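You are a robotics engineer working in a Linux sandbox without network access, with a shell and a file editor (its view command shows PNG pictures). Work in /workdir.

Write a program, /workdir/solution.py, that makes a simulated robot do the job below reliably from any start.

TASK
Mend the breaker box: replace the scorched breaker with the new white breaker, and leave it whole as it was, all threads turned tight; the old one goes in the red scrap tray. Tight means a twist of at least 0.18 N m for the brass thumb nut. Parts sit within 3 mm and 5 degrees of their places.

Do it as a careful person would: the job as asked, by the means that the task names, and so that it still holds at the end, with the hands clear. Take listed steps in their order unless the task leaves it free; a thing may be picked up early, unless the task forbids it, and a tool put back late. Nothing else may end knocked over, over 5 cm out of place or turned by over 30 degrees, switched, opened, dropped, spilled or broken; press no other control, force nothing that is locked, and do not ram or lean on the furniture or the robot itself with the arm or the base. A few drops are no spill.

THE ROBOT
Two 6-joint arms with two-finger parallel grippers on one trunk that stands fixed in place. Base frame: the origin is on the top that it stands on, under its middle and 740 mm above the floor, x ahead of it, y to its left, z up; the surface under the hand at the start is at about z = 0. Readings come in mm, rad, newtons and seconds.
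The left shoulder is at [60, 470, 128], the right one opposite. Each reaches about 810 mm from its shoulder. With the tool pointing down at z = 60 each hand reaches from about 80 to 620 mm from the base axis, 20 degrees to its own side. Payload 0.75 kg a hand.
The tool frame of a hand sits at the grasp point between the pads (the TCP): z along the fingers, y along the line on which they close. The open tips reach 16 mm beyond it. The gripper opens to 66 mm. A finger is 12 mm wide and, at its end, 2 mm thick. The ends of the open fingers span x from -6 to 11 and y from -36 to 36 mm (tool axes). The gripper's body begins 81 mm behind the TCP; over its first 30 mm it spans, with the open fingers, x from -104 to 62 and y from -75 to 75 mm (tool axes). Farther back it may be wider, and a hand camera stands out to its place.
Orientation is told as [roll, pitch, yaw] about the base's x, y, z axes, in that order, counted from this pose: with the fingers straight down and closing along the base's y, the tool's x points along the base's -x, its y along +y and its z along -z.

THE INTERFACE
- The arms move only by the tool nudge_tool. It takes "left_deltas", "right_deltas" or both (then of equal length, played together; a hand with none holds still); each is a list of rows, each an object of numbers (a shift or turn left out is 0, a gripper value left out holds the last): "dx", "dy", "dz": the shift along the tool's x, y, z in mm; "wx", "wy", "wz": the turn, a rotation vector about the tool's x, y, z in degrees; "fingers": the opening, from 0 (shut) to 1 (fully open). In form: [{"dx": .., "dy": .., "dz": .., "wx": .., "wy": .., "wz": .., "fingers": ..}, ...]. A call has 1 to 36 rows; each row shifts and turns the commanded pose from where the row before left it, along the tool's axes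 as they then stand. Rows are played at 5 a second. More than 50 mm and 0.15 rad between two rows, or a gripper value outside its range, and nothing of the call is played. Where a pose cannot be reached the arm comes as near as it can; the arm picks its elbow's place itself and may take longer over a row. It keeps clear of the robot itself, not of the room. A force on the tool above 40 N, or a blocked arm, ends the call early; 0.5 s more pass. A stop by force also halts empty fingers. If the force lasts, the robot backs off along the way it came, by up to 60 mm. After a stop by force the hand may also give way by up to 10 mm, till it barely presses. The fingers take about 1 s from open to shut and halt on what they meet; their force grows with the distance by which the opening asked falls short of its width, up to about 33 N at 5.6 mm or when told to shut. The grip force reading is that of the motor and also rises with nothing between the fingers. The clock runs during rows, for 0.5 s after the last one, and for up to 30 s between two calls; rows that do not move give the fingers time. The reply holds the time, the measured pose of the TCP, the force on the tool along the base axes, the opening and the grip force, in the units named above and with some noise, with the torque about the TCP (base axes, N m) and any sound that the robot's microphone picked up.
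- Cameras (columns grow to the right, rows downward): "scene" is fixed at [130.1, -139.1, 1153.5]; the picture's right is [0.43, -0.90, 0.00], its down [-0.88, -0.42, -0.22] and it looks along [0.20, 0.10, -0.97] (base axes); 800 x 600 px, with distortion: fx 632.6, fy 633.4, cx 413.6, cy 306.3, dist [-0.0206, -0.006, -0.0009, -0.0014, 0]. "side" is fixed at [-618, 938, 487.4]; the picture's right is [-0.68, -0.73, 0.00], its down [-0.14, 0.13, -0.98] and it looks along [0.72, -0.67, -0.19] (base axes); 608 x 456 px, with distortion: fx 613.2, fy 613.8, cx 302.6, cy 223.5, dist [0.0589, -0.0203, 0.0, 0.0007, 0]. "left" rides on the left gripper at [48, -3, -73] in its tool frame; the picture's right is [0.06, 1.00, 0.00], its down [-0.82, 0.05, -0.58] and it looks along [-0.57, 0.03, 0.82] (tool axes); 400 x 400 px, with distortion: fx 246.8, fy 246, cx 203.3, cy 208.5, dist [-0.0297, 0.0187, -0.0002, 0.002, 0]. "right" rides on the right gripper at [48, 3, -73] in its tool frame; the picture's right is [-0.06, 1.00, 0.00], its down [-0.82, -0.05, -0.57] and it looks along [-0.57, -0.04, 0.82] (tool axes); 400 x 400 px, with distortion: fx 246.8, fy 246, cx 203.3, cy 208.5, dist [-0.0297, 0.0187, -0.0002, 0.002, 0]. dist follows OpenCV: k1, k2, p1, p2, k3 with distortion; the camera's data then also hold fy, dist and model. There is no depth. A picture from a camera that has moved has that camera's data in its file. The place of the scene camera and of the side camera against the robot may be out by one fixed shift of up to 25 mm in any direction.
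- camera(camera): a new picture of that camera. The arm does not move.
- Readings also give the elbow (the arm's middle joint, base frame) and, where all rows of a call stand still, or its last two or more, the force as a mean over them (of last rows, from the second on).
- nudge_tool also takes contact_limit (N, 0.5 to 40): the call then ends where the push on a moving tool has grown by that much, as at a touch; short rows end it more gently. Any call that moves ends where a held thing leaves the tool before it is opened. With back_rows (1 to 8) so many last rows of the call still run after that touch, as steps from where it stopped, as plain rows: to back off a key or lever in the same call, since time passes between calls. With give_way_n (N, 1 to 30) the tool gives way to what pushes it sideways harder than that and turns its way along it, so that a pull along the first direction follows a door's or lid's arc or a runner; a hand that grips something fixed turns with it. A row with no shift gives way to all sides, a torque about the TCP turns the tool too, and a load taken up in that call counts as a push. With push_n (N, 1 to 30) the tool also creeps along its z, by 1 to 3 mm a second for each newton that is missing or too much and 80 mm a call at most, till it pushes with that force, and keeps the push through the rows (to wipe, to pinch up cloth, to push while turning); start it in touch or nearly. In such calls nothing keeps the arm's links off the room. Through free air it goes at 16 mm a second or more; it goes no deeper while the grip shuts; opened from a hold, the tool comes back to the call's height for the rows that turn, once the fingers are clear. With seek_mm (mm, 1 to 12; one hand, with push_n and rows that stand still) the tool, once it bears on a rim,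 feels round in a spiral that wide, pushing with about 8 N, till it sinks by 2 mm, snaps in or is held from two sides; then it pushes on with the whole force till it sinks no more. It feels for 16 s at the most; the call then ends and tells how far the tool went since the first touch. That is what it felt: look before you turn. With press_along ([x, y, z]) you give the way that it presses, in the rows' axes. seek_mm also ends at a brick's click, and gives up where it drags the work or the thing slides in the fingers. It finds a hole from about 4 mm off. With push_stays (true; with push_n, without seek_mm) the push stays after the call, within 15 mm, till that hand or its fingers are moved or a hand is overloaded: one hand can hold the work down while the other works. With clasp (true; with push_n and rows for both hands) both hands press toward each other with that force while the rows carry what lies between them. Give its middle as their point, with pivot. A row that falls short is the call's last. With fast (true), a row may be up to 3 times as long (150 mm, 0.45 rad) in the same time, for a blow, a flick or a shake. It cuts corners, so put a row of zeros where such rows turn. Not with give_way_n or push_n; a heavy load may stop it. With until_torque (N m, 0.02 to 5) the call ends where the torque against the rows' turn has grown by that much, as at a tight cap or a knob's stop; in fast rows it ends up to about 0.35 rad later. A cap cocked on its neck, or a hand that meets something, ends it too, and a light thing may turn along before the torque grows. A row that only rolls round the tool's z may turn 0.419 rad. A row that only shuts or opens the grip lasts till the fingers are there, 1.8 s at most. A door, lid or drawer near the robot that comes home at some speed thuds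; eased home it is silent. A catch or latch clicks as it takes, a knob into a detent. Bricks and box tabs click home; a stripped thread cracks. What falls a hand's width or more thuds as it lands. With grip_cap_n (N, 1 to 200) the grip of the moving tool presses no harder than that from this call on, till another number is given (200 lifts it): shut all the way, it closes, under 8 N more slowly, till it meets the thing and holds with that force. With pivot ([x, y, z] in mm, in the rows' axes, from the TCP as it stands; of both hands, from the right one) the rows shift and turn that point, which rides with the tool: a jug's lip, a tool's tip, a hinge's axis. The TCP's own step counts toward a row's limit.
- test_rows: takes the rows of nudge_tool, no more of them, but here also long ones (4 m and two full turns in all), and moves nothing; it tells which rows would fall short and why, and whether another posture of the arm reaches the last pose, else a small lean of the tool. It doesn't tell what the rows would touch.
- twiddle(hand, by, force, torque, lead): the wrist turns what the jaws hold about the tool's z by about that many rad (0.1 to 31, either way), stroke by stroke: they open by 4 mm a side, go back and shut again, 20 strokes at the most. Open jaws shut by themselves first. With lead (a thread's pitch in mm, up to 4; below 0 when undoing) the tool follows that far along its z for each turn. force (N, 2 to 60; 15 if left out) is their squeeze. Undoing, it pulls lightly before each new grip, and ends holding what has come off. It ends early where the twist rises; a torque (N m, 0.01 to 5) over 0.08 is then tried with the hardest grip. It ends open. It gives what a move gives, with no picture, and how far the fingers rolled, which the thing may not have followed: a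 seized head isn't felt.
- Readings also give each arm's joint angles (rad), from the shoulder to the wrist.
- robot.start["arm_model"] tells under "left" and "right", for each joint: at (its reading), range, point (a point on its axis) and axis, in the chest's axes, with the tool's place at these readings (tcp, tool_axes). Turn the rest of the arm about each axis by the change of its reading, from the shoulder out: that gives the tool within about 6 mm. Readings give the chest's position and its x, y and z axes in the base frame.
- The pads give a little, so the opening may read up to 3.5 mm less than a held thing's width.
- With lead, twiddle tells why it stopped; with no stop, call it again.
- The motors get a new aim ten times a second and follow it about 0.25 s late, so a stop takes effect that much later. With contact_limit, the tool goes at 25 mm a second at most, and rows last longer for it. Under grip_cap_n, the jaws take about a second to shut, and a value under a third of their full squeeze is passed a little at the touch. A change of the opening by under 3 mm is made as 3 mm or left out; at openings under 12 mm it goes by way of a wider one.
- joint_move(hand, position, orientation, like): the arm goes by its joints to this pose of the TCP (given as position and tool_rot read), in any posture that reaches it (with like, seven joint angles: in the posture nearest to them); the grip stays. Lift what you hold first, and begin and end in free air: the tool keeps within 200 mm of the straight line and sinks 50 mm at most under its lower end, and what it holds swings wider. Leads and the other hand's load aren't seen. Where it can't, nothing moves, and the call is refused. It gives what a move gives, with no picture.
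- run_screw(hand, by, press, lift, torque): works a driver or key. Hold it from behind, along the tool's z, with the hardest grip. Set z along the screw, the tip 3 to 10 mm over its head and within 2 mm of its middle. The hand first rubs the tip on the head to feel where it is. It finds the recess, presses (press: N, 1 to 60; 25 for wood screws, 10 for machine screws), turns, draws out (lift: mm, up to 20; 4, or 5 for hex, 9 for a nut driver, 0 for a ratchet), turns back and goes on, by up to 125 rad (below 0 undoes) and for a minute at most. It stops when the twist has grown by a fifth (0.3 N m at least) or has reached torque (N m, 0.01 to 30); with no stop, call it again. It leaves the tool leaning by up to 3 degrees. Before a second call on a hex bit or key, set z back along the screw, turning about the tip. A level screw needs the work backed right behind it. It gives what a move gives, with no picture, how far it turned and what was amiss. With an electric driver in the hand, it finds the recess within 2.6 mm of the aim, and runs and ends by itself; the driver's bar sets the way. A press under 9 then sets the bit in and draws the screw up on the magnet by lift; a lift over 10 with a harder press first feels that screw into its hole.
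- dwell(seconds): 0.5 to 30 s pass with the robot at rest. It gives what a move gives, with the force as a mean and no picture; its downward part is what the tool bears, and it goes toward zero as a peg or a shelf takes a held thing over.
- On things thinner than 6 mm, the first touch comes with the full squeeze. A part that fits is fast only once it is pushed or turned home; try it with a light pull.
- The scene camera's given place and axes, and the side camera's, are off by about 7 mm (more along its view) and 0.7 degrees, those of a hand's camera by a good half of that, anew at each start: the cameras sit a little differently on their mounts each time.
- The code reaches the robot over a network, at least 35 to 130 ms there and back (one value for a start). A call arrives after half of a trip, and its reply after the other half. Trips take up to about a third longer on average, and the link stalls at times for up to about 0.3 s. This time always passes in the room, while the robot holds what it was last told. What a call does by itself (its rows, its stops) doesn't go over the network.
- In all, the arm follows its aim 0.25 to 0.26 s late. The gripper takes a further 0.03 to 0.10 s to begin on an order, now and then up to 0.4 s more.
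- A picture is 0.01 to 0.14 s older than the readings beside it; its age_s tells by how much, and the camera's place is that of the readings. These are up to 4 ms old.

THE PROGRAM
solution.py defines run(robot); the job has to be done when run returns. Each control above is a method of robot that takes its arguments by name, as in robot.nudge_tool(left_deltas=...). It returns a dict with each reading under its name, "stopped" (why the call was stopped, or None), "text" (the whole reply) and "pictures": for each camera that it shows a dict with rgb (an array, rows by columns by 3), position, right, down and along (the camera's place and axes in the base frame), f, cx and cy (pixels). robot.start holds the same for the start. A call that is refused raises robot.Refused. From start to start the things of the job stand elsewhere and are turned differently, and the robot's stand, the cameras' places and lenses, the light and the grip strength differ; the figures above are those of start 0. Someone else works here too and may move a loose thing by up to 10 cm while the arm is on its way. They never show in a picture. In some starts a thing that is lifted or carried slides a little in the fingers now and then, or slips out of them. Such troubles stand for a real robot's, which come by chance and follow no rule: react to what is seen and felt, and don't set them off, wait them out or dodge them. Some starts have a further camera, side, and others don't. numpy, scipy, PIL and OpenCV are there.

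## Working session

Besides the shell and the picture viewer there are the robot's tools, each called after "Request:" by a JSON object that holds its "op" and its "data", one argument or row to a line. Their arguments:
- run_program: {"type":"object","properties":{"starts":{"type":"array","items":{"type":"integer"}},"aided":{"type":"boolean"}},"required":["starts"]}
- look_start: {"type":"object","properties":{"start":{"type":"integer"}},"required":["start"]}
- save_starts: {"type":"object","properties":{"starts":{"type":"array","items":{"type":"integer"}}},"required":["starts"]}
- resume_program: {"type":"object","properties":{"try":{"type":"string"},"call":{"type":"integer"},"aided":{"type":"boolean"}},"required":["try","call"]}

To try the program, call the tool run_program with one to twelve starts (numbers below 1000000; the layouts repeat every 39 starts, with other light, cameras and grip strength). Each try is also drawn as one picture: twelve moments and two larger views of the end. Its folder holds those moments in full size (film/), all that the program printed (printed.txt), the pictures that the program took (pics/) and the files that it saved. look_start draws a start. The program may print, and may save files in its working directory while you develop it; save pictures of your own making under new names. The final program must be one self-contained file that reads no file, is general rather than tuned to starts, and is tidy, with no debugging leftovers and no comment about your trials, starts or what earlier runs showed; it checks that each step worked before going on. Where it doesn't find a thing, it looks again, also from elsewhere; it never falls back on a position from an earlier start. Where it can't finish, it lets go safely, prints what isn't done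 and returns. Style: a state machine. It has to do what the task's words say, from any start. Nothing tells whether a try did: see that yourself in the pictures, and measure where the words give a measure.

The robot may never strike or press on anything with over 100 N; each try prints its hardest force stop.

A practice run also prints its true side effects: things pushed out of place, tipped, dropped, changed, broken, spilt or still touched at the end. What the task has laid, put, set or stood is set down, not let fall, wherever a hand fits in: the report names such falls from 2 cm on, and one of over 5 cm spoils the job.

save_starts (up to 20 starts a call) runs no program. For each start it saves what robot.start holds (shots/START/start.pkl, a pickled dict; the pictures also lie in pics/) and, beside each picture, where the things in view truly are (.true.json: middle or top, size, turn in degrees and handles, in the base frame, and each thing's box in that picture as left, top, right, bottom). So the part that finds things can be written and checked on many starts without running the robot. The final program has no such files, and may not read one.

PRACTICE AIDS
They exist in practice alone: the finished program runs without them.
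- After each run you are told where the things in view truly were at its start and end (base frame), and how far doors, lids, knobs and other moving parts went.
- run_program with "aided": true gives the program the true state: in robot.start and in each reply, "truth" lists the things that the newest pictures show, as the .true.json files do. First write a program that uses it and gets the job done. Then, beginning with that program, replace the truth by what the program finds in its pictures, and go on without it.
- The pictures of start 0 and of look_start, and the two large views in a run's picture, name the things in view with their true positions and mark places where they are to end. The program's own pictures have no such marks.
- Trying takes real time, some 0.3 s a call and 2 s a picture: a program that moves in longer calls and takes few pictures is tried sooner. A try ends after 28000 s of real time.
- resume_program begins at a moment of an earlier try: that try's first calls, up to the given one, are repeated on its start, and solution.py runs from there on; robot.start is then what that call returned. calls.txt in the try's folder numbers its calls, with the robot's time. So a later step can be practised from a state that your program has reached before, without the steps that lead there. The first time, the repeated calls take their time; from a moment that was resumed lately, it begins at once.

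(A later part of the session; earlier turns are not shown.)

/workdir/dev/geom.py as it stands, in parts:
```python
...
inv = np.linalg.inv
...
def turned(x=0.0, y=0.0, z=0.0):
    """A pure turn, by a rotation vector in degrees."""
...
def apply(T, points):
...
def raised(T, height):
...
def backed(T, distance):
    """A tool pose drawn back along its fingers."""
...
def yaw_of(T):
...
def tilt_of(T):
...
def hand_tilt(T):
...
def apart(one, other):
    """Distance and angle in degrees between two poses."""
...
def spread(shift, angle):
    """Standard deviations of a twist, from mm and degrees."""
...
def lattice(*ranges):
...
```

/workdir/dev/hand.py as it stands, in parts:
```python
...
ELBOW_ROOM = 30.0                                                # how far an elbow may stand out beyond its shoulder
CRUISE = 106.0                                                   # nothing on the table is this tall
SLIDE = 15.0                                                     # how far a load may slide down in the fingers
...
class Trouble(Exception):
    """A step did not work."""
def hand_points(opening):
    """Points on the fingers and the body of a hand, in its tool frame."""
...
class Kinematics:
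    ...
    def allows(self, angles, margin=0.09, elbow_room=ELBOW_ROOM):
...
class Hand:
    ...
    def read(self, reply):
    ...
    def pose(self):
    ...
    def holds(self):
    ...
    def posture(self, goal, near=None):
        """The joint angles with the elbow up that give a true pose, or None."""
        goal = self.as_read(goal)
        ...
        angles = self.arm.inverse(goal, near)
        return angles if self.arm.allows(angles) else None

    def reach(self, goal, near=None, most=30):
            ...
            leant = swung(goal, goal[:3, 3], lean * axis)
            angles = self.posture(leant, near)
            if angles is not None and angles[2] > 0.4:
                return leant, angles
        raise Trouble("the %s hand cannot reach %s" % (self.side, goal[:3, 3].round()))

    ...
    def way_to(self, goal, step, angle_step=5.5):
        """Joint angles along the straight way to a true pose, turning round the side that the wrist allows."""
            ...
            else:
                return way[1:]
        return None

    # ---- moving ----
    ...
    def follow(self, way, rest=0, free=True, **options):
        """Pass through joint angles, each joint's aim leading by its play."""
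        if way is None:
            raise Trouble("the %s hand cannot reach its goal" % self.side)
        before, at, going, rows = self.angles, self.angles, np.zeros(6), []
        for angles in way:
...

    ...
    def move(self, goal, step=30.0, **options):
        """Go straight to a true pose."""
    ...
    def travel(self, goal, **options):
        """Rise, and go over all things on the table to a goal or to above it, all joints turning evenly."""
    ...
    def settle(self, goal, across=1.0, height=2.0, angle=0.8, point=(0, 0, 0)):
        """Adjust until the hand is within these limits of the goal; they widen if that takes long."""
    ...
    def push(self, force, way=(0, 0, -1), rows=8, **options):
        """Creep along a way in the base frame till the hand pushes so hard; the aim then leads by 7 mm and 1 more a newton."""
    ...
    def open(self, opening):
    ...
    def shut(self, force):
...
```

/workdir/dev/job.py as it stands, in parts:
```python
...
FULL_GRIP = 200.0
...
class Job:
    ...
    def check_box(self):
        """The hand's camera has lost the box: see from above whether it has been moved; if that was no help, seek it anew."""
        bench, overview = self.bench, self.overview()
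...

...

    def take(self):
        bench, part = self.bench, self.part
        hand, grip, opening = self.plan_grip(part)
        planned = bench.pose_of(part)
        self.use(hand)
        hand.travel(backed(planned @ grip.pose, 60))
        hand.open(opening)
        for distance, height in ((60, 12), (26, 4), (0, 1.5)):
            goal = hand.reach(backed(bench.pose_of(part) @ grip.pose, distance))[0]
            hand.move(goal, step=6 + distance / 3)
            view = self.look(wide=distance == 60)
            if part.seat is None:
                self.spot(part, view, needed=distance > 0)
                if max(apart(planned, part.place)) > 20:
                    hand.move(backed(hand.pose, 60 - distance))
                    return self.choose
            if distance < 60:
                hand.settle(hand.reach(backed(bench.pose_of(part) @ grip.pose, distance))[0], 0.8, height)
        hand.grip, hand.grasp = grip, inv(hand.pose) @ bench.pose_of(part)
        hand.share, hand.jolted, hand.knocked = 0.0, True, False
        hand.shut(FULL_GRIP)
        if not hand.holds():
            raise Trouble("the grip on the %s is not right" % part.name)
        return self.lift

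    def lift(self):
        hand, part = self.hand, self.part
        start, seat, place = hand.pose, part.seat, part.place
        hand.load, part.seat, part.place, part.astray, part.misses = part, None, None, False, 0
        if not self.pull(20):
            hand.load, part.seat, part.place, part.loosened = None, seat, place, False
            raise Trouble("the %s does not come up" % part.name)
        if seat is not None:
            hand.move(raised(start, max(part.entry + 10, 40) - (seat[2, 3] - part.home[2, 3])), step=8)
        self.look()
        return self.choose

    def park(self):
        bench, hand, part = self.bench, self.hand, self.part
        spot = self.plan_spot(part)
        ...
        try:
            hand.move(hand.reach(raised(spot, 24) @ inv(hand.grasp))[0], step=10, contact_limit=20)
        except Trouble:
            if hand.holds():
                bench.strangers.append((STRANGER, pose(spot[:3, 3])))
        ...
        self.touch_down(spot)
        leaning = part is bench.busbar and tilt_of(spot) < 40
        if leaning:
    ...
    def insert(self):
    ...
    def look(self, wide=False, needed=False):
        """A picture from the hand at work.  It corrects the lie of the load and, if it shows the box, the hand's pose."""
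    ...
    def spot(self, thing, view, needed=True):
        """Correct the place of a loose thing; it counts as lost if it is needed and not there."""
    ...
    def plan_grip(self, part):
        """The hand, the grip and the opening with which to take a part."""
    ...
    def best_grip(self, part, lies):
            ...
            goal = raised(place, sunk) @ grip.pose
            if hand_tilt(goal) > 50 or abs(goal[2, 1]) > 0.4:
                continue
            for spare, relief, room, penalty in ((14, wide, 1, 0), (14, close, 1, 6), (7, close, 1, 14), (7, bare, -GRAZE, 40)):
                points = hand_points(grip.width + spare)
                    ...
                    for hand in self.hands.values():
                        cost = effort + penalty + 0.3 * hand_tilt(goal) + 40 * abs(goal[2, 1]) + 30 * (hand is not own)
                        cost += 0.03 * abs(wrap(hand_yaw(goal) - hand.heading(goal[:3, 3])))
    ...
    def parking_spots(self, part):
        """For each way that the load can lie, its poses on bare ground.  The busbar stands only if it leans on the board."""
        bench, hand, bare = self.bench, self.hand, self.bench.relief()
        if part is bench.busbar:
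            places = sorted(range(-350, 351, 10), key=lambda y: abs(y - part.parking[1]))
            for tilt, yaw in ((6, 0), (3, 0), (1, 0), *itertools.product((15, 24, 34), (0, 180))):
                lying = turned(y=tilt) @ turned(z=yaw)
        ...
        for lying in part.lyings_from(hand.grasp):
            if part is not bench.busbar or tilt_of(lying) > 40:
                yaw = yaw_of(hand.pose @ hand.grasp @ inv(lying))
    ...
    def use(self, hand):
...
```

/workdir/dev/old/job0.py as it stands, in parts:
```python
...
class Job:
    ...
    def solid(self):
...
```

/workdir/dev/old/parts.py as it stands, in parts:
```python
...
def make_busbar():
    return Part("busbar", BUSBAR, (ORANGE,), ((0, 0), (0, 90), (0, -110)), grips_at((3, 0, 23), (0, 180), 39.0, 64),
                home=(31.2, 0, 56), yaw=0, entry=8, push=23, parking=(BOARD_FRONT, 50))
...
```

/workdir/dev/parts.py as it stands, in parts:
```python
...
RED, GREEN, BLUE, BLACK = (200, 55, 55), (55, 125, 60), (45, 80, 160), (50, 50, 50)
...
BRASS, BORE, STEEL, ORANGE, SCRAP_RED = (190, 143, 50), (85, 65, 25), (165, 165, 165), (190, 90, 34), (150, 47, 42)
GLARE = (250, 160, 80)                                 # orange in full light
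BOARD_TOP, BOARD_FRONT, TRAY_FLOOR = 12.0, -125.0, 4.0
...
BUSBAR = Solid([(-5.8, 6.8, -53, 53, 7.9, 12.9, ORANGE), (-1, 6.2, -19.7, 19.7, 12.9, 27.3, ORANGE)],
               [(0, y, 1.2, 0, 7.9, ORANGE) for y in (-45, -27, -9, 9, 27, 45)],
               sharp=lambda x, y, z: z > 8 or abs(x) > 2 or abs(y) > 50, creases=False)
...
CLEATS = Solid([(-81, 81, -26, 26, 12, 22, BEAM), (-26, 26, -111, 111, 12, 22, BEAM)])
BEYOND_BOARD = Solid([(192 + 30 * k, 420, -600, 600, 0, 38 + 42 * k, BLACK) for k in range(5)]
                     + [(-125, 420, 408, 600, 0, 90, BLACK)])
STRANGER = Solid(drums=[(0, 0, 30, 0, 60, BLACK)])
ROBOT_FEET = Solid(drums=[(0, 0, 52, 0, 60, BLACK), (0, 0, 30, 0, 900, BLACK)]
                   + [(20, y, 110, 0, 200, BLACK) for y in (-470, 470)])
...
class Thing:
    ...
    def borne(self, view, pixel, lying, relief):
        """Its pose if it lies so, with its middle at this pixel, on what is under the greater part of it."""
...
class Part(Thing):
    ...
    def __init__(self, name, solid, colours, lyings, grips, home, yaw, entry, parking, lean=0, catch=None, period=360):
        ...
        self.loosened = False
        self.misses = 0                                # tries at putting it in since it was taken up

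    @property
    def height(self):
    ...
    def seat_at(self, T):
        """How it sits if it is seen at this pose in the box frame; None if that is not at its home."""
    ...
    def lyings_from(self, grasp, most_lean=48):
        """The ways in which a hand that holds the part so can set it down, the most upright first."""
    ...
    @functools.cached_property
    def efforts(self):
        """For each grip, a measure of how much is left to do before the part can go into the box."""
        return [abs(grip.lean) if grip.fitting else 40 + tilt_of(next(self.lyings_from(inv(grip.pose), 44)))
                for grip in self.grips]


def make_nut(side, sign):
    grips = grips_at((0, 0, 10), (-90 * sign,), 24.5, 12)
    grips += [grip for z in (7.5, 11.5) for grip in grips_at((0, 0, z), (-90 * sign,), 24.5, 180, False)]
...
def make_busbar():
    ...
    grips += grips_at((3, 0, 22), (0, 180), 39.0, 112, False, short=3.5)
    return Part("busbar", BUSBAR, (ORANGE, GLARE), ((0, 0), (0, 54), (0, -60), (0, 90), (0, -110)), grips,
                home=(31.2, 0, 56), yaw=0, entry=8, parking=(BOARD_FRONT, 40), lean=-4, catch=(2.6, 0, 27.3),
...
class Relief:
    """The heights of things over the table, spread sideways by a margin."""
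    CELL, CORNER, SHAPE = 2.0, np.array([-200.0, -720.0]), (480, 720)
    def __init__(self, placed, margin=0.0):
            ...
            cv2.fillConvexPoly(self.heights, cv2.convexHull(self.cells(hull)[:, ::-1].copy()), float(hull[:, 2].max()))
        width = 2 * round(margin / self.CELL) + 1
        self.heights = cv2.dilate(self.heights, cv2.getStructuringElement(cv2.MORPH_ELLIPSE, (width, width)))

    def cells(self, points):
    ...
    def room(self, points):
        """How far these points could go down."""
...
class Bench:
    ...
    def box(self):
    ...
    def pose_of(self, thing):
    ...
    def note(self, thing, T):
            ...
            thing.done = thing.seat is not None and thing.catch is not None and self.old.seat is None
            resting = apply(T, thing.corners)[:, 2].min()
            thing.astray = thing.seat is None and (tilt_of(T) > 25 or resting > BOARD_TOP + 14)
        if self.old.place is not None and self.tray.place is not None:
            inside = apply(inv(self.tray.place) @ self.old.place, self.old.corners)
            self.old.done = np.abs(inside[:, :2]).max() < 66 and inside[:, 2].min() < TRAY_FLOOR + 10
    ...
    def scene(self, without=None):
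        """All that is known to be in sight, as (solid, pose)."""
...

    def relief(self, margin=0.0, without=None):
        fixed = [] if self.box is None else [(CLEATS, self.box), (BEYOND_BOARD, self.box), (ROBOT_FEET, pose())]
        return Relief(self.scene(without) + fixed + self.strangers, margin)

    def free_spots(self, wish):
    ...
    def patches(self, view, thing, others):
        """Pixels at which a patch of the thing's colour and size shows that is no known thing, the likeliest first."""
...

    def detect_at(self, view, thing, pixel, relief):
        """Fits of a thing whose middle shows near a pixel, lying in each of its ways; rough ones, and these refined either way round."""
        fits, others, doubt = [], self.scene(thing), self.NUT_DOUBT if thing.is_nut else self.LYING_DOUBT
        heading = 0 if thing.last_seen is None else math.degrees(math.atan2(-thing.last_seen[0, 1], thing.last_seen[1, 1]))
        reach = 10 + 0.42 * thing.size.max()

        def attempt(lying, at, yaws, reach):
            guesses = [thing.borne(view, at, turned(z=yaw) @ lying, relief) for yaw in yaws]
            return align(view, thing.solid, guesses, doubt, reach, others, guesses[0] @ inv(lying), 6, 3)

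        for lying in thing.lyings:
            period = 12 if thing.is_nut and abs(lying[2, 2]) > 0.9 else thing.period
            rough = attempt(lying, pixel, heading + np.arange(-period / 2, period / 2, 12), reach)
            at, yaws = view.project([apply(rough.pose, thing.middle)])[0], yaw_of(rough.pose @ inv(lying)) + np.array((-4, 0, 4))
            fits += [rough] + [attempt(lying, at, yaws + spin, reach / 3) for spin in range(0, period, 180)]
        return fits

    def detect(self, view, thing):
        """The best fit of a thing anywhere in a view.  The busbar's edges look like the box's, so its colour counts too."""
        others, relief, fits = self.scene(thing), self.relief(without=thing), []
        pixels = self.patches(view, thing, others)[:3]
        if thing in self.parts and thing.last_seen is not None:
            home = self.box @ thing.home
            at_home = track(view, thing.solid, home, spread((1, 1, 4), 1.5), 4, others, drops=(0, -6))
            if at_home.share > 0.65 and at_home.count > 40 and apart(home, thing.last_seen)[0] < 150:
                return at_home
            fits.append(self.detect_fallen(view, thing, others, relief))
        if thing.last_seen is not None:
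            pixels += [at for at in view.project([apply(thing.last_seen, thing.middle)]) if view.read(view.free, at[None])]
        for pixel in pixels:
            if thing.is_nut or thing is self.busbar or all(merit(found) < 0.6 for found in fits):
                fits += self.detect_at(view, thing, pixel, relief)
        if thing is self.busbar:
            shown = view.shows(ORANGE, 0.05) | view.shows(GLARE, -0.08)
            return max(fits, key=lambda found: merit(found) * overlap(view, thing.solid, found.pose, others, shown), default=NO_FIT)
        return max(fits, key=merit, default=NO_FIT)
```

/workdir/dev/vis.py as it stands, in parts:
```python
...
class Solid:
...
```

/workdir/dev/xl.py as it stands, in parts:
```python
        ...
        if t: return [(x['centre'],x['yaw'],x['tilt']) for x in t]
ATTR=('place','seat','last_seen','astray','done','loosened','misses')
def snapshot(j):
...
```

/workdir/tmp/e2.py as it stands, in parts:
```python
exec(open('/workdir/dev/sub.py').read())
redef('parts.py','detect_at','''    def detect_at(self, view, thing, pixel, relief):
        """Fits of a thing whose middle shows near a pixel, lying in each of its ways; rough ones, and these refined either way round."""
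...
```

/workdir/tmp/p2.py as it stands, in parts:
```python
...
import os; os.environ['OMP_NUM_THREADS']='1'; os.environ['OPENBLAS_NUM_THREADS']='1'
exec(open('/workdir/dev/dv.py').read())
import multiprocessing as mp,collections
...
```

```bash
cd /workdir; cat > tmp/e1.py <<'E'
import sys; sys.path.insert(0,'/workdir/dev')
from sub import *
sub('hand.py',[
("""CRUISE = 106.0  ""","""TRUNK_ROOM = 125.0                                               # from the trunk's axis to that of a hand's body
CRUISE = 106.0  """),
("""            angles = self.posture(leant, near)
            if angles is not None and angles[2] > 0.4:
                return leant, angles
""","""            angles, body = self.posture(leant, near), apply(leant, lattice((0,), (0,), (-80, -150, -220)))
            if angles is not None and np.hypot(*body.T[:2]).min() > TRUNK_ROOM:
                return leant, angles
"""),
('''        """The joint angles with the elbow up that give a true pose, or None."""''','''        """The joint angles that give a true pose with the elbow up and both it and the wrist bent, or None."""'''),
("""        return angles if self.arm.allows(angles) else None
""","""        return angles if self.arm.allows(angles) and min(angles[2], angles[4]) > 0.4 and abs(angles[3]) < 1.5 else None
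"""),
("""                return way[1:]
        return None
""","""                return way[1:]
        raise Trouble("the %s hand cannot reach its goal" % self.side)
"""),
("""        if way is None:
            raise Trouble("the %s hand cannot reach its goal" % self.side)
        before, at""","""        before, at"""),
])
sub('parts.py',[
("""STRANGER = ""","""BUSBAR_ROOM = Solid([(BOARD_FRONT - 55, BOARD_FRONT + 10, -25, 105, 0, 30, BLACK)])      # kept free for it
STRANGER = """),
("""        self.misses = 0                                # tries at putting it in since it was taken up
""","""        self.misses = 0                                # tries at putting it in since it was taken up
        self.tried = []                                # poses in which a hand has gone for it since
"""),
("""((0, 0), (0, 54), (0, -60), (0, 90), (0, -110))""","""((0, 0), (0, 90), (0, -110))"""),
('''    """The heights of things over the table, spread sideways by a margin."""''','''    """The heights of things over the table, spread sideways by a margin, or shrunk if that is below 0."""'''),
("""        width = 2 * round(margin / self.CELL) + 1
        self.heights = cv2.dilate(self.heights, cv2.getStructuringElement(cv2.MORPH_ELLIPSE, (width, width)))
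""","""        disc = cv2.getStructuringElement(cv2.MORPH_ELLIPSE, (2 * round(abs(margin) / self.CELL) + 1,) * 2)
        self.heights = (cv2.dilate if margin > 0 else cv2.erode)(self.heights, disc)
"""),
("""            resting = apply(T, thing.corners)[:, 2].min()
            thing.astray = thing.seat is None and (tilt_of(T) > 25 or resting > BOARD_TOP + 14)
""","""            resting = apply(T, thing.corners)[:, 2].min()
            in_the_way = Relief(self.reserved(thing)).at(apply(T, thing.shell)).any()
            thing.astray = thing.seat is None and (tilt_of(T) > 25 or resting > BOARD_TOP + 14 or in_the_way)
"""),
("""    def relief(self, margin=0.0, without=None):
        fixed = [] if self.box is None else [(CLEATS, self.box), (BEYOND_BOARD, self.box), (ROBOT_FEET, pose())]
        return Relief(self.scene(without) + fixed + self.strangers, margin)
""","""    def relief(self, margin=0.0, without=None, more=()):
        fixed = [] if self.box is None else [(CLEATS, self.box), (BEYOND_BOARD, self.box), (ROBOT_FEET, pose())]
        return Relief([*self.scene(without), *fixed, *self.strangers, *more], margin)

    def reserved(self, part):
        \"\"\"The room that a part has to keep out of, as (solid, pose).\"\"\"
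        return [(BUSBAR_ROOM, self.box)] if part is not self.busbar and self.old.seat is not None else []
"""),
])
redef('parts.py','detect_at','''
    def detect_at(self, view, thing, pixel, relief):
        """Fits of a thing whose middle shows near a pixel, lying in each of its ways: rough, and refined either way round."""
        fits, others, doubt = [], self.scene(thing), self.NUT_DOUBT if thing.is_nut else self.LYING_DOUBT
        heading = 0 if thing.last_seen is None else math.degrees(math.atan2(-thing.last_seen[0, 1], thing.last_seen[1, 1]))
        reach = 10 + 0.42 * thing.size.max()

        def attempt(lying, at, yaws, reach):
            guesses = [thing.borne(view, at, turned(z=yaw) @ lying, relief) for yaw in yaws]
            return align(view, thing.solid, guesses, doubt, reach, others, guesses[0] @ inv(lying), 6, 3)

        for lying in thing.lyings:
            period = 12 if thing.is_nut and abs(lying[2, 2]) > 0.9 else thing.period
            rough = attempt(lying, pixel, heading + np.arange(-period / 2, period / 2, 12), reach)
            at, yaw = view.project([apply(rough.pose, thing.middle)])[0], yaw_of(rough.pose @ inv(lying))
            fits += [rough] + [attempt(lying, at, np.add(yaw + spin, (-4, 0, 4)), reach / 3) for spin in range(0, period, 180)]
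        return fits
''')
redef('parts.py','detect','''
    def detect(self, view, thing):
        """The best fit of a thing anywhere in a view.  The busbar's edges look like the box's, so its colour counts too."""
        others, relief, core, fits = self.scene(thing), self.relief(without=thing), self.relief(-4, thing), []
        pixels, fallen = self.patches(view, thing, others)[:3], thing in self.parts and thing.last_seen is not None

        def possible(found):
            points = apply(found.pose, thing.solid.points)
            return not fallen or np.percentile(points[:, 2] - core.at(points), 10) > -9

        if fallen:
            home = self.box @ thing.home
            at_home = track(view, thing.solid, home, spread((1, 1, 4), 1.5), 4, others, drops=(0, -6))
            if at_home.share > 0.65 and at_home.count > 40 and apart(home, thing.last_seen)[0] < 150:
                if thing.seat_at(inv(self.box) @ at_home.pose) is not None:
                    return at_home
                fits += [at_home] * bool(at_home.pose[2, 3] > home[2, 3])
            fits += filter(possible, [self.detect_fallen(view, thing, others, relief)])
        if thing.last_seen is not None:
            pixels += [at for at in view.project([apply(thing.last_seen, thing.middle)]) if view.read(view.free, at[None])]
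        for pixel in pixels:
            if thing.is_nut or thing is self.busbar or all(merit(found) < 0.6 for found in fits):
                fits += filter(possible, self.detect_at(view, thing, pixel, relief))
        if thing is self.busbar:
            shown = view.shows(ORANGE, 0.05) | view.shows(GLARE, -0.08)
            return max(fits, key=lambda found: merit(found) * overlap(view, thing.solid, found.pose, others, shown),
                       default=NO_FIT)
        return max(fits, key=merit, default=NO_FIT)
''')
redef('job.py','take','''
    def take(self):
        bench, part = self.bench, self.part
        hand, grip, opening = self.plan_grip(part)
        planned = bench.pose_of(part)
        part.tried.append(planned @ grip.pose)
        grazing = part.seat is None and bench.relief(0, part).room(apply(planned @ grip.pose, hand_points(opening))) < 2

        def goal(distance):
            return hand.reach(raised(backed(bench.pose_of(part) @ grip.pose, distance), 4 * grazing))[0]

        self.use(hand)
        hand.travel(backed(planned @ grip.pose, 60))
        hand.open(opening)
        for distance, height in ((60, 12), (26, 4), (0, 1.5)):
            hand.move(goal(distance), step=6 + distance / 3)
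            view = self.look(wide=distance == 60)
            if part.seat is None:
                self.spot(part, view, needed=distance > 0)
                if max(apart(planned, part.place)) > 20:
                    hand.move(backed(hand.pose, 60 - distance))
                    return self.choose
            if distance < 60:
                hand.settle(goal(distance), 0.8, height)
        if grazing:
            hand.push(2, rows=6)
        hand.grip, hand.grasp = grip, inv(hand.pose) @ bench.pose_of(part)
        hand.share, hand.jolted, hand.knocked = 0.0, True, False
        hand.shut(FULL_GRIP)
        if not hand.holds():
            raise Trouble("the grip on the %s is not right" % part.name)
        return self.lift
''')
sub('job.py',[
("""        self.look()
        return self.choose

    def park(self):""","""        self.look()
        part.tried = []
        return self.choose

    def park(self):"""),
("""        try:
            hand.move(hand.reach(raised(spot, 24) @ inv(hand.grasp))[0], step=10, contact_limit=20)
""","""        way = hand.way_to(hand.reach(raised(spot, 24) @ inv(hand.grasp))[0], 10)
        hand.follow(way[:2])                                   # the joints' friction turns round, which feels like a touch
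        try:
            hand.follow(way[2:], contact_limit=20)
"""),
("""            if hand_tilt(goal) > 50 or abs(goal[2, 1]) > 0.4:
                continue
""","""            if hand_tilt(goal) > 50 or abs(goal[2, 1]) > (0.4 if part.is_nut else 0.66):
                continue
            effort_left, failures = effort, sum(max(apart(goal, each)) < 25 for each in part.tried)
"""),
("""cost = effort + penalty + 0.3""","""cost = effort + penalty + 25 * max(failures - 1, 0) + 0.3"""),
("""effort_left, failures = effort, sum""","""failures = sum"""),
("""        bench, hand, bare = self.bench, self.hand, self.bench.relief()
""","""        bench, hand, bare = self.bench, self.hand, self.bench.relief(more=self.bench.reserved(part))
"""),
('''"""The hand's camera has lost the box: see from above whether it has been moved; if that was no help, seek it anew."""''',
 '''"""The hand's camera has lost the box: see from above whether it has moved; the second time, seek it anew."""'''),
])
E
python3 tmp/e1.py; sed -i "s/ATTR=('place','seat','last_seen','astray','done','loosened','misses')/ATTR=('place','seat','last_seen','astray','done','loosened','misses','tried')/" dev/xl.py dev/dv.py; grep -n "class Group" -A22 dev/vis.py; cat tmp/x_stop.py tmp/x_un.py; sed -n 1,60p tmp/p2.py
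```

```text
65:class Group:
66-    """Several (solid, pose) that act as one solid."""
67-
68-    def __init__(self, placed):
69-        self.placed = list(placed)
70-
71-    @functools.cached_property
72-    def points(self):
73-        return np.vstack([apply(T, solid.points) for solid, T in self.placed])
74-
75-    @functools.cached_property
76-    def tangents(self):
77-        return np.vstack([solid.tangents @ T[:3, :3].T for solid, T in self.placed])
78-
79-    @functools.cached_property
80-    def bulges(self):
81-        return np.vstack([solid.bulges @ T[:3, :3].T for solid, T in self.placed])
82-
83-    @functools.cached_property
84-    def creases(self):
85-        return np.concatenate([solid.creases for solid, _ in self.placed])
86-
87-    @functools.cached_property
STOP='take'
STOP='unscrew'
# planning harness: from any lying to a fitting grip
import os; os.environ['OMP_NUM_THREADS']='1'; os.environ['OPENBLAS_NUM_THREADS']='1'
exec(open('/workdir/dev/dv.py').read())
import multiprocessing as mp,collections
def one(a):
    name,li,seed=a; rng=np.random.default_rng(seed); run=('029_start121','029_start120','029_start108')[seed%3]
    j,_=revive(run,'take:busbar#-1' if name in('busbar','scorched','new') else 'take:cover#-1'); b=j.bench
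    p=next(t for t in b.parts if t.name.split()[0]==name); p.seat=None; p.place=None; p.done=False
    if name=='scorched': b.new.seat=None; b.new.place=flat(360,200,12); b.new.done=False
    rel=b.relief(); home=apply(b.box,p.parking); 
    while True:
        c=b.box[:3,3]+rng.uniform()*(home-b.box[:3,3])+rng.normal(0,50,3); c[2]=rel.at(c[None])[0]
        T=flat(*c,rng.normal(0,35) if name=='busbar' else rng.uniform(0,360))@p.lyings[li]
        if rel.is_level(apply(T,p.shell),3) and c[0]>60: break
    p.place=T; s='%s %d at %s yaw %.0f:'%(name,round(tilt_of(T)),c.round().astype(int),yaw_of(T@inv(p.lyings[li])))
    for n in range(5):
        try:
            h,g,o=j.plan_grip(p); j.hand=h; h.reading=h.as_read(p.place@g.pose); h.load,h.grip,h.grasp=p,g,inv(g.pose); p.place=None
            s+=' %s%d%s'%(h.side[0],g.lean,'F'*int(g.fitting))
            if g.fitting and h is j.own_hand(p) and p is not b.old: return n,s
            t0=time.process_time(); T=j.plan_spot(p,p is b.old and h is j.own_hand(p)); s+=' >%d(h%d y%d %.0fs)'%(tilt_of(T),hand_tilt(T@g.pose),yaw_of(T),time.process_time()-t0)
            if name=='busbar' and tilt_of(T)<40: T=pose((4,0,0))@T
            if p is b.old and h is j.own_hand(p): return n,s
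            if tilt_of(T)>(40 if name=='busbar' else 25):
                up=T[2,:3]; r=math.hypot(*up[:2])
                best=max(p.lyings,key=lambda L:L[2,2]*up[2]+(math.hypot(*L[2,:2])*r if p.is_nut else L[2,:2]@up[:2]))
                u=best[2,:3] if not p.is_nut else np.r_[up[:2]/max(r,1e-9)*math.hypot(*best[2,:2]),best[2,2]]
                w=T[:3,:3]@u; ax=np.cross(w,(0,0,1)); R=turn(unit(ax)*math.acos(np.clip(w[2],-1,1)))@T[:3,:3]; m=apply(T,p.middle)
                T=pose((*m[:2],b.relief().at(m[None])[0]))@p.rested(pose(axes=R))
            p.place=T; h.load=None
        except Trouble as e: return 9,s+' '+str(e)
    return 8,s+' LOOP'
names=sys.argv[1].split(','); B=Bench(); N=int(sys.argv[2])
A=[(n,li,k) for n in names for li in range(len(next(t for t in B.parts if t.name.split()[0]==n).lyings)) for k in range(N)]
R=mp.Pool(2).map(one,A,1); C=collections.defaultdict(list)
for a,(n,s) in zip(A,R):
    C[a[:2]].append(n)
    if n>=8 or len(sys.argv)>3: print(s)
for k,v in C.items(): print(k,''.join(map(str,v)))
```

```bash
cd /workdir; cat > tmp/e2.py <<'E'
import sys; sys.path.insert(0,'/workdir/dev')
from sub import *
sub('job.py',[
("""        grazing = part.seat is None and bench.relief(0, part).room(apply(planned @ grip.pose, hand_points(opening))) < 2
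""","""        tips = apply(planned @ grip.pose, lattice((-3, 9), (-opening / 2, opening / 2), (16,)))
        grazing = part.seat is None and bench.relief(0, part).room(tips) < 2      # then the tips feel for the ground
"""),])
E
python3 tmp/e2.py; time timeout 500 python3 tmp/p2.py busbar 10 v
```

```text
real	8m20.029s
user	0m1.064s
sys	0m0.273s
```

```bash
cd /workdir; pkill -f p2.py; ps aux | grep python | head; cat > tmp/p3.py <<'E'
src=open('/workdir/tmp/p2.py').read().split('names=sys.argv')[0]
exec(src)
import faulthandler; faulthandler.dump_traceback_later(50,exit=True)
for li in (1,2):
  for k in range(int(sys.argv[1])):
    t=time.time(); print(one(('busbar',li,k)),round(time.time()-t),flush=True)
E
timeout 70 python3 tmp/p3.py 4
```

```text
agent    16781  0.0  0.0   4320  2664 ?        S    22:33   0:00 grep python
(8, 'busbar 90 at [127  50   0] yaw -8: r56 >89(h34 y-8 0s) r56 >89(h34 y-8 0s) r56 >89(h34 y-8 0s) r56 >89(h34 y-8 0s) r56 >89(h34 y-8 0s) LOOP') 4
(8, 'busbar 90 at [219  58  12] yaw -10: r92 >89(h1 y-70 1s) r52 >90(h37 y-70 0s) r52 >90(h37 y-70 0s) r52 >90(h37 y-70 0s) r52 >90(h37 y-70 0s) LOOP') 4
(8, 'busbar 90 at [154 -13   0] yaw 3: r-88 >89(h1 y3 1s) r56 >89(h34 y3 0s) r56 >89(h34 y3 0s) r56 >89(h34 y3 0s) r56 >89(h34 y3 0s) LOOP') 4
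(4, 'busbar 90 at [219  62  12] yaw 7: r92 >89(h1 y6 0s) r56 >89(h34 y6 1s) r52 >34(h17 y0 0s) r-32 >15(h17 y0 0s) r-12F') 3Timeout (0:00:50)!
Thread 0x00007f9c94b52780 (most recent call first):
  File "<string>", line 49 in forward
  File "<string>", line 59 in inverse
  File "<string>", line 149 in posture
  File "<string>", line 157 in reach
  File "<string>", line 164 in reaches
  File "<string>", line 546 in feasible
  File "<string>", line 549 in plan_spot
  File "<string>", line 21 in one
  File "/workdir/tmp/p3.py", line 6 in <module>
```

View /workdir/start0/pics/000_side.png

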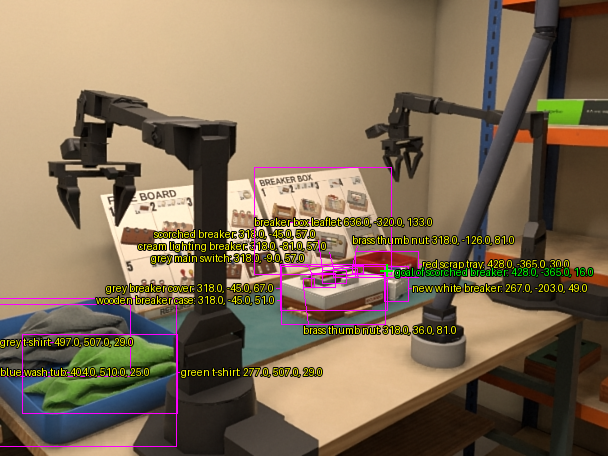

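```bash
cd /workdir; python3 - <<'E'
import pickle,glob,numpy as np
from scipy.spatial.transform import Rotation as R
seen=set()
for d in sorted(glob.glob('runs/037_start14[05]')):
    L=pickle.load(open(d+'/log.pkl','rb'))
    n=0
    for i,l in enumerate(L):
        r=l['rep']
        for k,v in r.items():
            if 'out of reach' in k or 'leant on' in k:
                s='right'; A=R.from_euler('xyz',r[s+'_tool_rot']).as_matrix()@np.diag([-1,1,-1.]); p=np.array(r[s+'_position'])
                n+=1
                if n<4 or n%8==0: print(d[-3:],i,p,np.degrees(r[s+'_tool_rot']).round(),'back150',(p-150*A[:,2]).round(),'back220',(p-220*A[:,2]).round(),r['right_elbow'],v)
m=L[0]['rep']['arm_model']['right']; print(np.array(m['point']),m['tcp'])
E
```

```text
140 384 [159.2  -6.3  41. ] [ -8. -47.   1.] back150 [ 51.  12. 143.] back220 [  0.  21. 190.] [38.9, -240.1, 328.0] row 4 (row 4: the arm would meet the robot's body; short by 5.0 mm and 0.0 rad)
140 387 [153.1  -1.5  55.7] [ -6. -46.  -0.] back150 [ 45.  15. 158.] back220 [ -5.  22. 206.] [35.9, -244.0, 332.1] row 2 (row 2: the arm would meet the robot's body; short by 4.0 mm and 0.0 rad)
140 390 [152.4  -1.1  57.1] [ -6. -47.  -1.] back150 [ 44.  15. 160.] back220 [ -6.  23. 208.] [36.0, -243.8, 333.0] row 1 (row 1: the arm would meet the robot's body; short by 16.0 mm and 0.017 rad)
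140 405 [132.9   9.1 102.2] [ -1. -45.  -4.] back150 [ 27.  18. 208.] back220 [-23.  23. 257.] [30.1, -258.0, 346.1] row 1 (row 1: the arm would meet the robot's body; short by 13.0 mm and 0.017 rad)
140 429 [125.3  12.4 121.8] [  1. -45.  -5.] back150 [ 20.  19. 228.] back220 [-29.  22. 278.] [27.9, -263.2, 351.2] row 1 (row 1: the arm would meet the robot's body; short by 14.0 mm and 0.017 rad)
145 346 [ 66.1 -52.8 170.8] [-23.  19. 113.] back150 [ -6. -35. 301.] back220 [-40. -26. 362.] [29.1, -319.1, 392.1] row 27 (row 27: the arm would meet the robot's body; short by 7.0 mm and 0.087 rad)
145 348 [ 66.1 -53.1 171.1] [-23.  19. 113.] back150 [ -6. -35. 301.] back220 [-40. -27. 362.] [29.1, -319.1, 392.1] row 1 (row 1: the arm would meet the robot's body; short by 4.0 mm and 0.07 rad)
145 350 [ 66.  -53.1 171.3] [-23.  19. 113.] back150 [ -6. -35. 301.] back220 [-40. -27. 362.] [29.1, -319.1, 392.1] row 1 (row 1: the arm would meet the robot's body; short by 4.0 mm and 0.07 rad)
145 360 [ 66.1 -53.3 173.3] [-24.  19. 113.] back150 [ -6. -36. 304.] back220 [-40. -28. 364.] [29.1, -321.1, 392.8] row 1 (row 1: the arm would meet the robot's body; short by 4.0 mm and 0.07 rad)
145 376 [ 66.  -53.2 175.4] [-24.  18. 113.] back150 [ -6. -37. 306.] back220 [-40. -29. 367.] [29.9, -321.9, 394.1] row 1 (row 1: the arm would meet the robot's body; short by 4.0 mm and 0.07 rad)
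145 388 [ 65.9 -53.5 171.6] [-24.  18. 113.] back150 [ -6. -38. 302.] back220 [-40. -30. 363.] [29.9, -321.9, 394.1] row 1 (row 1: the arm would meet the robot's body; short by 0.0 mm and 0.0 rad)
[[  60.  -470.   -48. ]
 [  60.  -470.     0. ]
 [  60.  -470.     0. ]
 [  45.5 -475.8  305.5]
 [ 228.7 -402.5  338.5]
 [ 320.3 -365.9  355. ]
 [ 319.2 -366.5  250.3]] [318.2, -367.0, 155.3]
```

```bash
cd /workdir; cat > tmp/e3.py <<'E'
import sys; sys.path.insert(0,'/workdir/dev')
from sub import *
sub('hand.py',[
("TRUNK_ROOM = 125.0 ","TRUNK_ROOM = 85.0  "),
("""            angles, body = self.posture(leant, near), apply(leant, lattice((0,), (0,), (-80, -150, -220)))
            if angles is not None and np.hypot(*body.T[:2]).min() > TRUNK_ROOM:
                return leant, angles
""","""            clear = all(math.hypot(*backed(leant, back)[:2, 3]) > TRUNK_ROOM for back in (80, 150, 220))
            angles = self.posture(leant, near) if clear else None
            if angles is not None:
                return leant, angles
"""),])
E
python3 tmp/e3.py; sed -i 's/later(50/later(130/' tmp/p3.py; timeout 140 python3 tmp/p3.py 7
```

```text
(2, 'busbar 90 at [127  50   0] yaw -8: r56 >34(h21 y0 0s) r-32 >6(h26 y0 0s) r0F') 2
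(3, 'busbar 90 at [219  58  12] yaw -10: r92 >89(h1 y-70 1s) r52 >34(h18 y0 0s) r-32 >6(h26 y0 0s) r0F') 2
(8, 'busbar 90 at [154 -13   0] yaw 3: r-88 >89(h1 y3 1s) r56 >89(h34 y3 0s) r56 >89(h34 y3 0s) r56 >89(h34 y3 0s) r56 >89(h34 y3 0s) LOOP') 4
(3, 'busbar 90 at [219  62  12] yaw 7: r92 >89(h1 y6 0s) r56 >34(h21 y0 0s) r-32 >6(h26 y0 0s) r0F') 2
(8, 'busbar 90 at [154  50   0] yaw -2: r-88 >89(h1 y-1 1s) r56 >89(h34 y-1 0s) r56 >89(h34 y-1 0s) r56 >89(h34 y-1 0s) r56 >89(h34 y-1 0s) LOOP') 4
(8, 'busbar 90 at [122 -27   0] yaw -6: r56 >89(h34 y-6 0s) r56 >89(h34 y-6 0s) r56 >89(h34 y-6 0s) r56 >89(h34 y-6 0s) r56 >89(h34 y-6 0s) LOOP') 3
(3, 'busbar 90 at [142  -7   0] yaw -0: r-88 >89(h1 y0 1s) r56 >34(h21 y0 0s) r-32 >6(h26 y0 0s) r0F') 2
(8, 'busbar 110 at [127  50   0] yaw -8: r112 >109(h1 y-8 21s) r112 >109(h1 y-8 18s) r112 >109(h1 y-8 19s) r112 >109(h1 y-8 22s) r112 >109(h1 y-8 18s) LOOP') 98Timeout (0:02:10)!
Thread 0x00007f084614d780 (most recent call first):
  File "<string>", line 40 in apply
  File "<string>", line 527 in <genexpr>
  File "<string>", line 527 in best_grip
  File "<string>", line 552 in plan_spot
  File "<string>", line 21 in one
  File "/workdir/tmp/p3.py", line 6 in <module>
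```

```bash
cd /workdir; cat > tmp/e4.py <<'E'
import sys; sys.path.insert(0,'/workdir/dev')
from sub import *
redef('parts.py','efforts','''
    def efforts(self):
        """For each grip, a measure of how much is left to do before the part can go into the box."""
        def left_to_right(grip):
            return grip.lean ** 2 / 55 if self.solid is BUSBAR else tilt_of(next(self.lyings_from(inv(grip.pose), 44)))

        return [abs(grip.lean) if grip.fitting else 40 + left_to_right(grip) for grip in self.grips]
'''.replace('left_to_right','righting'))
sub('job.py',[
("itertools.product((15, 24, 34), (0, 180))","itertools.product((15, 24, 34, 42), (0, 180))"),
("leaning = part is bench.busbar and tilt_of(spot) < 40","leaning = part is bench.busbar and tilt_of(spot) < 45"),
("if part is not bench.busbar or tilt_of(lying) > 40:","if part is not bench.busbar or tilt_of(lying) > 80:"),
])
E
python3 tmp/e4.py; sed -i "s/name=='busbar' and tilt_of(T)<40/name=='busbar' and tilt_of(T)<45/; s/(40 if name=='busbar' else 25)/(45 if name=='busbar' else 25)/" tmp/p2.py; timeout 140 python3 tmp/p3.py 7
```

```text
(2, 'busbar 90 at [127  50   0] yaw -8: r56 >34(h21 y0 0s) r12 >6(h6 y0 0s) r0F') 1
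(8, 'busbar 90 at [219  58  12] yaw -10: r84 >89(h6 y-10 0s) r64 >90(h26 y-10 0s) r64 >90(h26 y-10 0s) r64 >90(h26 y-10 0s) r64 >90(h26 y-10 0s) LOOP') 2
(3, 'busbar 90 at [154 -13   0] yaw 3: r84 >89(h6 y3 0s) r60 >41(h17 y0 0s) r-44 >14(h28 y0 0s) r-12F') 2
(3, 'busbar 90 at [219  62  12] yaw 7: r88 >89(h1 y6 0s) r56 >34(h21 y0 0s) r12 >6(h6 y0 0s) r0F') 1
(8, 'busbar 90 at [154  50   0] yaw -2: r-84 >89(h6 y-1 0s) r64 >90(h26 y-1 0s) r64 >90(h26 y-1 0s) r64 >90(h26 y-1 0s) r64 >90(h26 y-1 0s) LOOP') 2
(2, 'busbar 90 at [122 -27   0] yaw -6: r56 >41(h13 y0 0s) r-44 >14(h28 y0 0s) r-12F') 1
(2, 'busbar 90 at [142  -7   0] yaw -0: r60 >42(h17 y0 0s) r-44 >15(h28 y0 0s) r-12F') 1
(3, 'busbar 110 at [127  50   0] yaw -8: r104 >109(h6 y111 2s) r64 >42(h21 y179 0s) r20 >15(h5 y179 0s) r0F') 3
(2, 'busbar 110 at [219  58  12] yaw -10: r60 >42(h18 y179 0s) r20 >15(h5 y179 0s) r0F') 1
(3, 'busbar 110 at [154 -13   0] yaw 3: r96 >110(h14 y123 3s) r64 >41(h21 y179 0s) r20 >14(h5 y179 0s) r0F') 4
(3, 'busbar 110 at [219  62  12] yaw 7: r84 >109(h26 y6 3s) r60 >42(h17 y179 0s) r20 >15(h5 y179 0s) r0F') 3
(4, 'busbar 110 at [154  50   0] yaw -2: r92 >109(h17 y-91 7s) r68 >109(h41 y178 1s) r64 >42(h22 y179 0s) r20 >15(h5 y179 0s) r0F') 9
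(3, 'busbar 110 at [122 -27   0] yaw -6: r104 >109(h6 y113 3s) r64 >41(h21 y179 0s) r20 >14(h5 y179 0s) r0F') 4
(3, 'busbar 110 at [142  -7   0] yaw -0: r100 >110(h10 y119 2s) r64 >42(h21 y179 0s) r20 >15(h5 y179 0s) r0F') 3
```

```bash
cd /workdir; sed -i 's|return grip.lean \*\* 2 / 55 if|return abs(grip.lean / 14) ** 3 if|' dev/parts.py; echo "STOP='press_home'; MOST_STEPS=60; MOST_TROUBLES=8" > tmp/x_ph.py; X=tmp/x_ph.py dev/bx.sh 037_start149 search:busbar
```

```text
resume 037_start149 call 366
```

Request:
{"op": "resume_program", "data": {
  "try": "037_start149",
  "call": 366,
  "aided": true
}}

```text
start 149: the program ran to its end; ended at 800 s after 42 calls; force stops 0; side effects: none; picture: runs/038_start149/film.png
truly, at the start (base frame, mm): grey breaker cover middle [318.0, -45.0, 67.0], turned -90.0 degrees; grey main switch middle [318.0, -9.0, 57.0], turned -90.0 degrees; new white breaker middle [428.0, -126.0, 49.0], turned -167.0 degrees; cream lighting breaker middle [318.0, -81.0, 57.0], turned -90.0 degrees; orange busbar middle [349.0, -45.0, 70.0], turned -90.0 degrees; brass thumb nut middle [318.0, 36.0, 81.0], turned -90.0 degrees; brass thumb nut middle [318.0, -126.0, 81.0], turned -90.0 degrees; scorched breaker middle [318.0, -45.0, 57.0], turned -90.0 degrees; red scrap tray inside top [428.0, -365.0, 16.0], turned -90.0 degrees; wooden breaker case middle [318.0, -45.0, 51.0], turned -90.0 degrees; teal kit board middle [358.0, -45.0, 19.0], turned -90.0 degrees; red scrap tray middle [428.0, -365.0, 30.0], turned -90.0 degrees; fuse board leaflet middle [636.0, 120.0, 133.0], turned -90.0 degrees; breaker box leaflet middle [636.0, -320.0, 133.0], turned -90.0 degrees
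truly, at the end (base frame, mm): grey breaker cover middle [99.0, -198.0, 24.0], turned -91.0 degrees; grey main switch middle [317.0, -10.0, 57.0], turned -90.0 degrees; new white breaker middle [317.0, -46.0, 57.0], turned -90.0 degrees; cream lighting breaker middle [317.0, -82.0, 57.0], turned -90.0 degrees; orange busbar middle [134.0, -2.0, 7.0], turned -53.0 degrees; brass thumb nut middle [322.0, 115.0, 20.0], turned 27.0 degrees; brass thumb nut middle [322.0, -190.0, 20.0], turned 26.0 degrees; scorched breaker middle [426.0, -367.0, 53.0], turned -90.0 degrees; red scrap tray inside top [428.0, -365.0, 16.0], turned -90.0 degrees; green t-shirt middle [276.0, 507.0, 29.0], its own corners (two of the hem, then the upper outer ends) [[191.0, 506.0, 6.0], [274.0, 474.0, 18.0], [254.0, 607.0, 5.0], [261.0, 433.0, 5.0]], the middle of its top edge [343.0, 594.0, 7.0], 19% lying open; blue wash tub middle [404.0, 510.0, 25.0], turned -90.0 degrees; red scrap tray middle [428.0, -365.0, 30.0], turned -90.0 degrees; grey t-shirt middle [496.0, 507.0, 29.0], its own corners (two of the hem, then the upper outer ends) [[411.0, 506.0, 6.0], [494.0, 474.0, 18.0], [474.0, 607.0, 5.0], [481.0, 433.0, 5.0]], the middle of its top edge [563.0, 594.0, 7.0], 19% lying open; breaker box leaflet middle [636.0, -320.0, 133.0], turned -90.0 degrees; stock carton middle [100.0, -770.0, 440.0], turned -180.0 degrees
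Not done: the left thumb nut, the right thumb nut, the cover, the busbar. [troubles 2]
```

```bash
cd /workdir; grep -v ' box ' runs/038_start149/dbg.txt | cut -c1-200
```

```text
== search:busbar 366 t 670.1 shift [-5.1 11.5 -2.4] [ 1.8 -0.5 -0.6]
   370 busbar 0.63 12 [-0.3 -0.2 -1.1  0.1 -0.1  0.2] 0.4s
   370 detect busbar 0.71 79 (array([206.8, -10.6,  20.4]), 28, 94) [([208.0, -14.0, 22.0], -54.0, 93)] 21.3s
   373 busbar 0.55 6 [-0.4 -1.5  5.5  0.6 -0.1  0.5] 0.2s
   373 detect busbar 0.93 77 (array([207. , -10.5,  19.7]), 27, 94) [([208.0, -14.0, 22.0], -54.0, 93)] 21.6s
   true [([208.0, -14.0, 22.0], -54.0, 93)]
== take:busbar 373 t 705.7 shift [ 0.4  0.2 -2.2] [ 0.5 -2.4 -1.1]
   grip right lean 68 False open 46.0 tilt 27 yaw -145 0.2s
   379 busbar 0.99 75 [-1.5  0.4 -0.3  0.   0.6  1.5] tilt 94 1.2s
   381 busbar 0.97 59 [-1.3  0.1 -0.   0.1  0.4  0.3] tilt 95 1.1s
   384 busbar 0.95 18 [ 0.2  0.4  0.2 -0.  -1.1 -0.2] tilt 94 1.1s
   push 2 {'rows': 6} d [-1.5  1.2 -1.5] F [ 5.  14.8  4.4] at None
== lift:busbar 388 t 760.3 shift [-5.7 11.7 -5.7] [ 1.7 -1.1 -0.6]
   390 busbar 0.77 27 [-0.  -0.   1.4  0.   0.  -0. ] 0.1s
   390 busbar 0.90 26 [ 1.7  0.2 -0.9 -0.1 -0.3  0.2] tilt 96 2.2s
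   true [([207.0, -15.0, 49.0], -54.0, 93)]
== park:busbar 390 t 762.5 shift [-5.7 11.7 -5.7] [ 1.7 -1.1 -0.6]
   spot [119.   -8.1   6.8] tilt 90 hand 21 0.3s
   393 busbar 0.77 27 [-0.   0.   1.4  0.   0.  -0. ] 0.1s
   393 busbar 0.97 31 [ 1.6  0.1 -0.5 -0.1 -1.   0.2] tilt 89 2.3s
   396 busbar 0.97 32 [ 0. -0.  0. -0. -0.  0.] 0.1s
   push 2 {'rows': 10} d [ 0.5  0.8 -8.7] F [1.4 5.4 6.1] at [-227.7   36.1  -49.8  -28.2   86.5   29. ]
   true [([134.0, -2.0, 7.0], -53.0, 90)]
== report:busbar 408 t 800.5 shift [-5.7 11.7 -5.7] [ 1.7 -1.1 -0.6]
## Not done: the left thumb nut, the right thumb nut, the cover, the busbar.
   true [([134.0, -2.0, 7.0], -53.0, 90)]
cpu 56.428914704
```

```bash
cd /workdir; echo "STOP='press_home'; MOST_STEPS=110; MOST_TROUBLES=9" > tmp/x_ph.py; X=tmp/x_ph.py dev/bx.sh 037_start149 search:busbar
```

```text
resume 037_start149 call 366
```

Request:
{"op": "resume_program", "data": {
  "try": "037_start149",
  "call": 366,
  "aided": true
}}

```text
start 149: the program ran to its end; ended at 1033 s after 169 calls; force stops 0; side effects: busbar is still touched; picture: runs/039_start149/film.png
truly, at the start (base frame, mm): grey breaker cover middle [318.0, -45.0, 67.0], turned -90.0 degrees; grey main switch middle [318.0, -9.0, 57.0], turned -90.0 degrees; new white breaker middle [428.0, -126.0, 49.0], turned -167.0 degrees; cream lighting breaker middle [318.0, -81.0, 57.0], turned -90.0 degrees; orange busbar middle [349.0, -45.0, 70.0], turned -90.0 degrees; brass thumb nut middle [318.0, 36.0, 81.0], turned -90.0 degrees; brass thumb nut middle [318.0, -126.0, 81.0], turned -90.0 degrees; scorched breaker middle [318.0, -45.0, 57.0], turned -90.0 degrees; red scrap tray inside top [428.0, -365.0, 16.0], turned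 -90.0 degrees; wooden breaker case middle [318.0, -45.0, 51.0], turned -90.0 degrees; teal kit board middle [358.0, -45.0, 19.0], turned -90.0 degrees; red scrap tray middle [428.0, -365.0, 30.0], turned -90.0 degrees; fuse board leaflet middle [636.0, 120.0, 133.0], turned -90.0 degrees; breaker box leaflet middle [636.0, -320.0, 133.0], turned -90.0 degrees
truly, at the end (base frame, mm): grey breaker cover middle [99.0, -198.0, 24.0], turned -91.0 degrees; grey main switch middle [317.0, -10.0, 57.0], turned -90.0 degrees; new white breaker middle [317.0, -46.0, 57.0], turned -90.0 degrees; cream lighting breaker middle [317.0, -82.0, 57.0], turned -90.0 degrees; orange busbar middle [349.0, -45.0, 74.0], turned -90.0 degrees; brass thumb nut middle [322.0, 115.0, 20.0], turned 27.0 degrees; brass thumb nut middle [322.0, -190.0, 20.0], turned 26.0 degrees; scorched breaker middle [426.0, -367.0, 53.0], turned -90.0 degrees; wooden breaker case middle [317.0, -46.0, 51.0], turned -90.0 degrees; teal kit board middle [358.0, -45.0, 19.0], turned -90.0 degrees; green t-shirt middle [276.0, 507.0, 29.0], its own corners (two of the hem, then the upper outer ends) [[191.0, 506.0, 6.0], [274.0, 474.0, 18.0], [254.0, 607.0, 5.0], [261.0, 433.0, 5.0]], the middle of its top edge [343.0, 594.0, 7.0], 19% lying open; blue wash tub middle [404.0, 510.0, 25.0], turned -90.0 degrees; fuse board leaflet middle [636.0, 120.0, 133.0], turned -90.0 degrees; grey t-shirt middle [496.0, 507.0, 29.0], its own corners (two of the hem, then the upper outer ends) [[411.0, 506.0, 6.0], [494.0, 474.0, 18.0], [474.0, 607.0, 5.0], [481.0, 433.0, 5.0]], the middle of its top edge [563.0, 594.0, 7.0], 19% lying open; red scrap tray middle [428.0, -365.0, 30.0], turned -90.0 degrees; breaker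 box leaflet middle [636.0, -320.0, 133.0], turned -90.0 degrees
truly, parts that move: 6 A stock carton lid turns from 0 (shut) to 170 (open) degrees: -0 at the start, -0 to -0 on the way, -0 at the end
```

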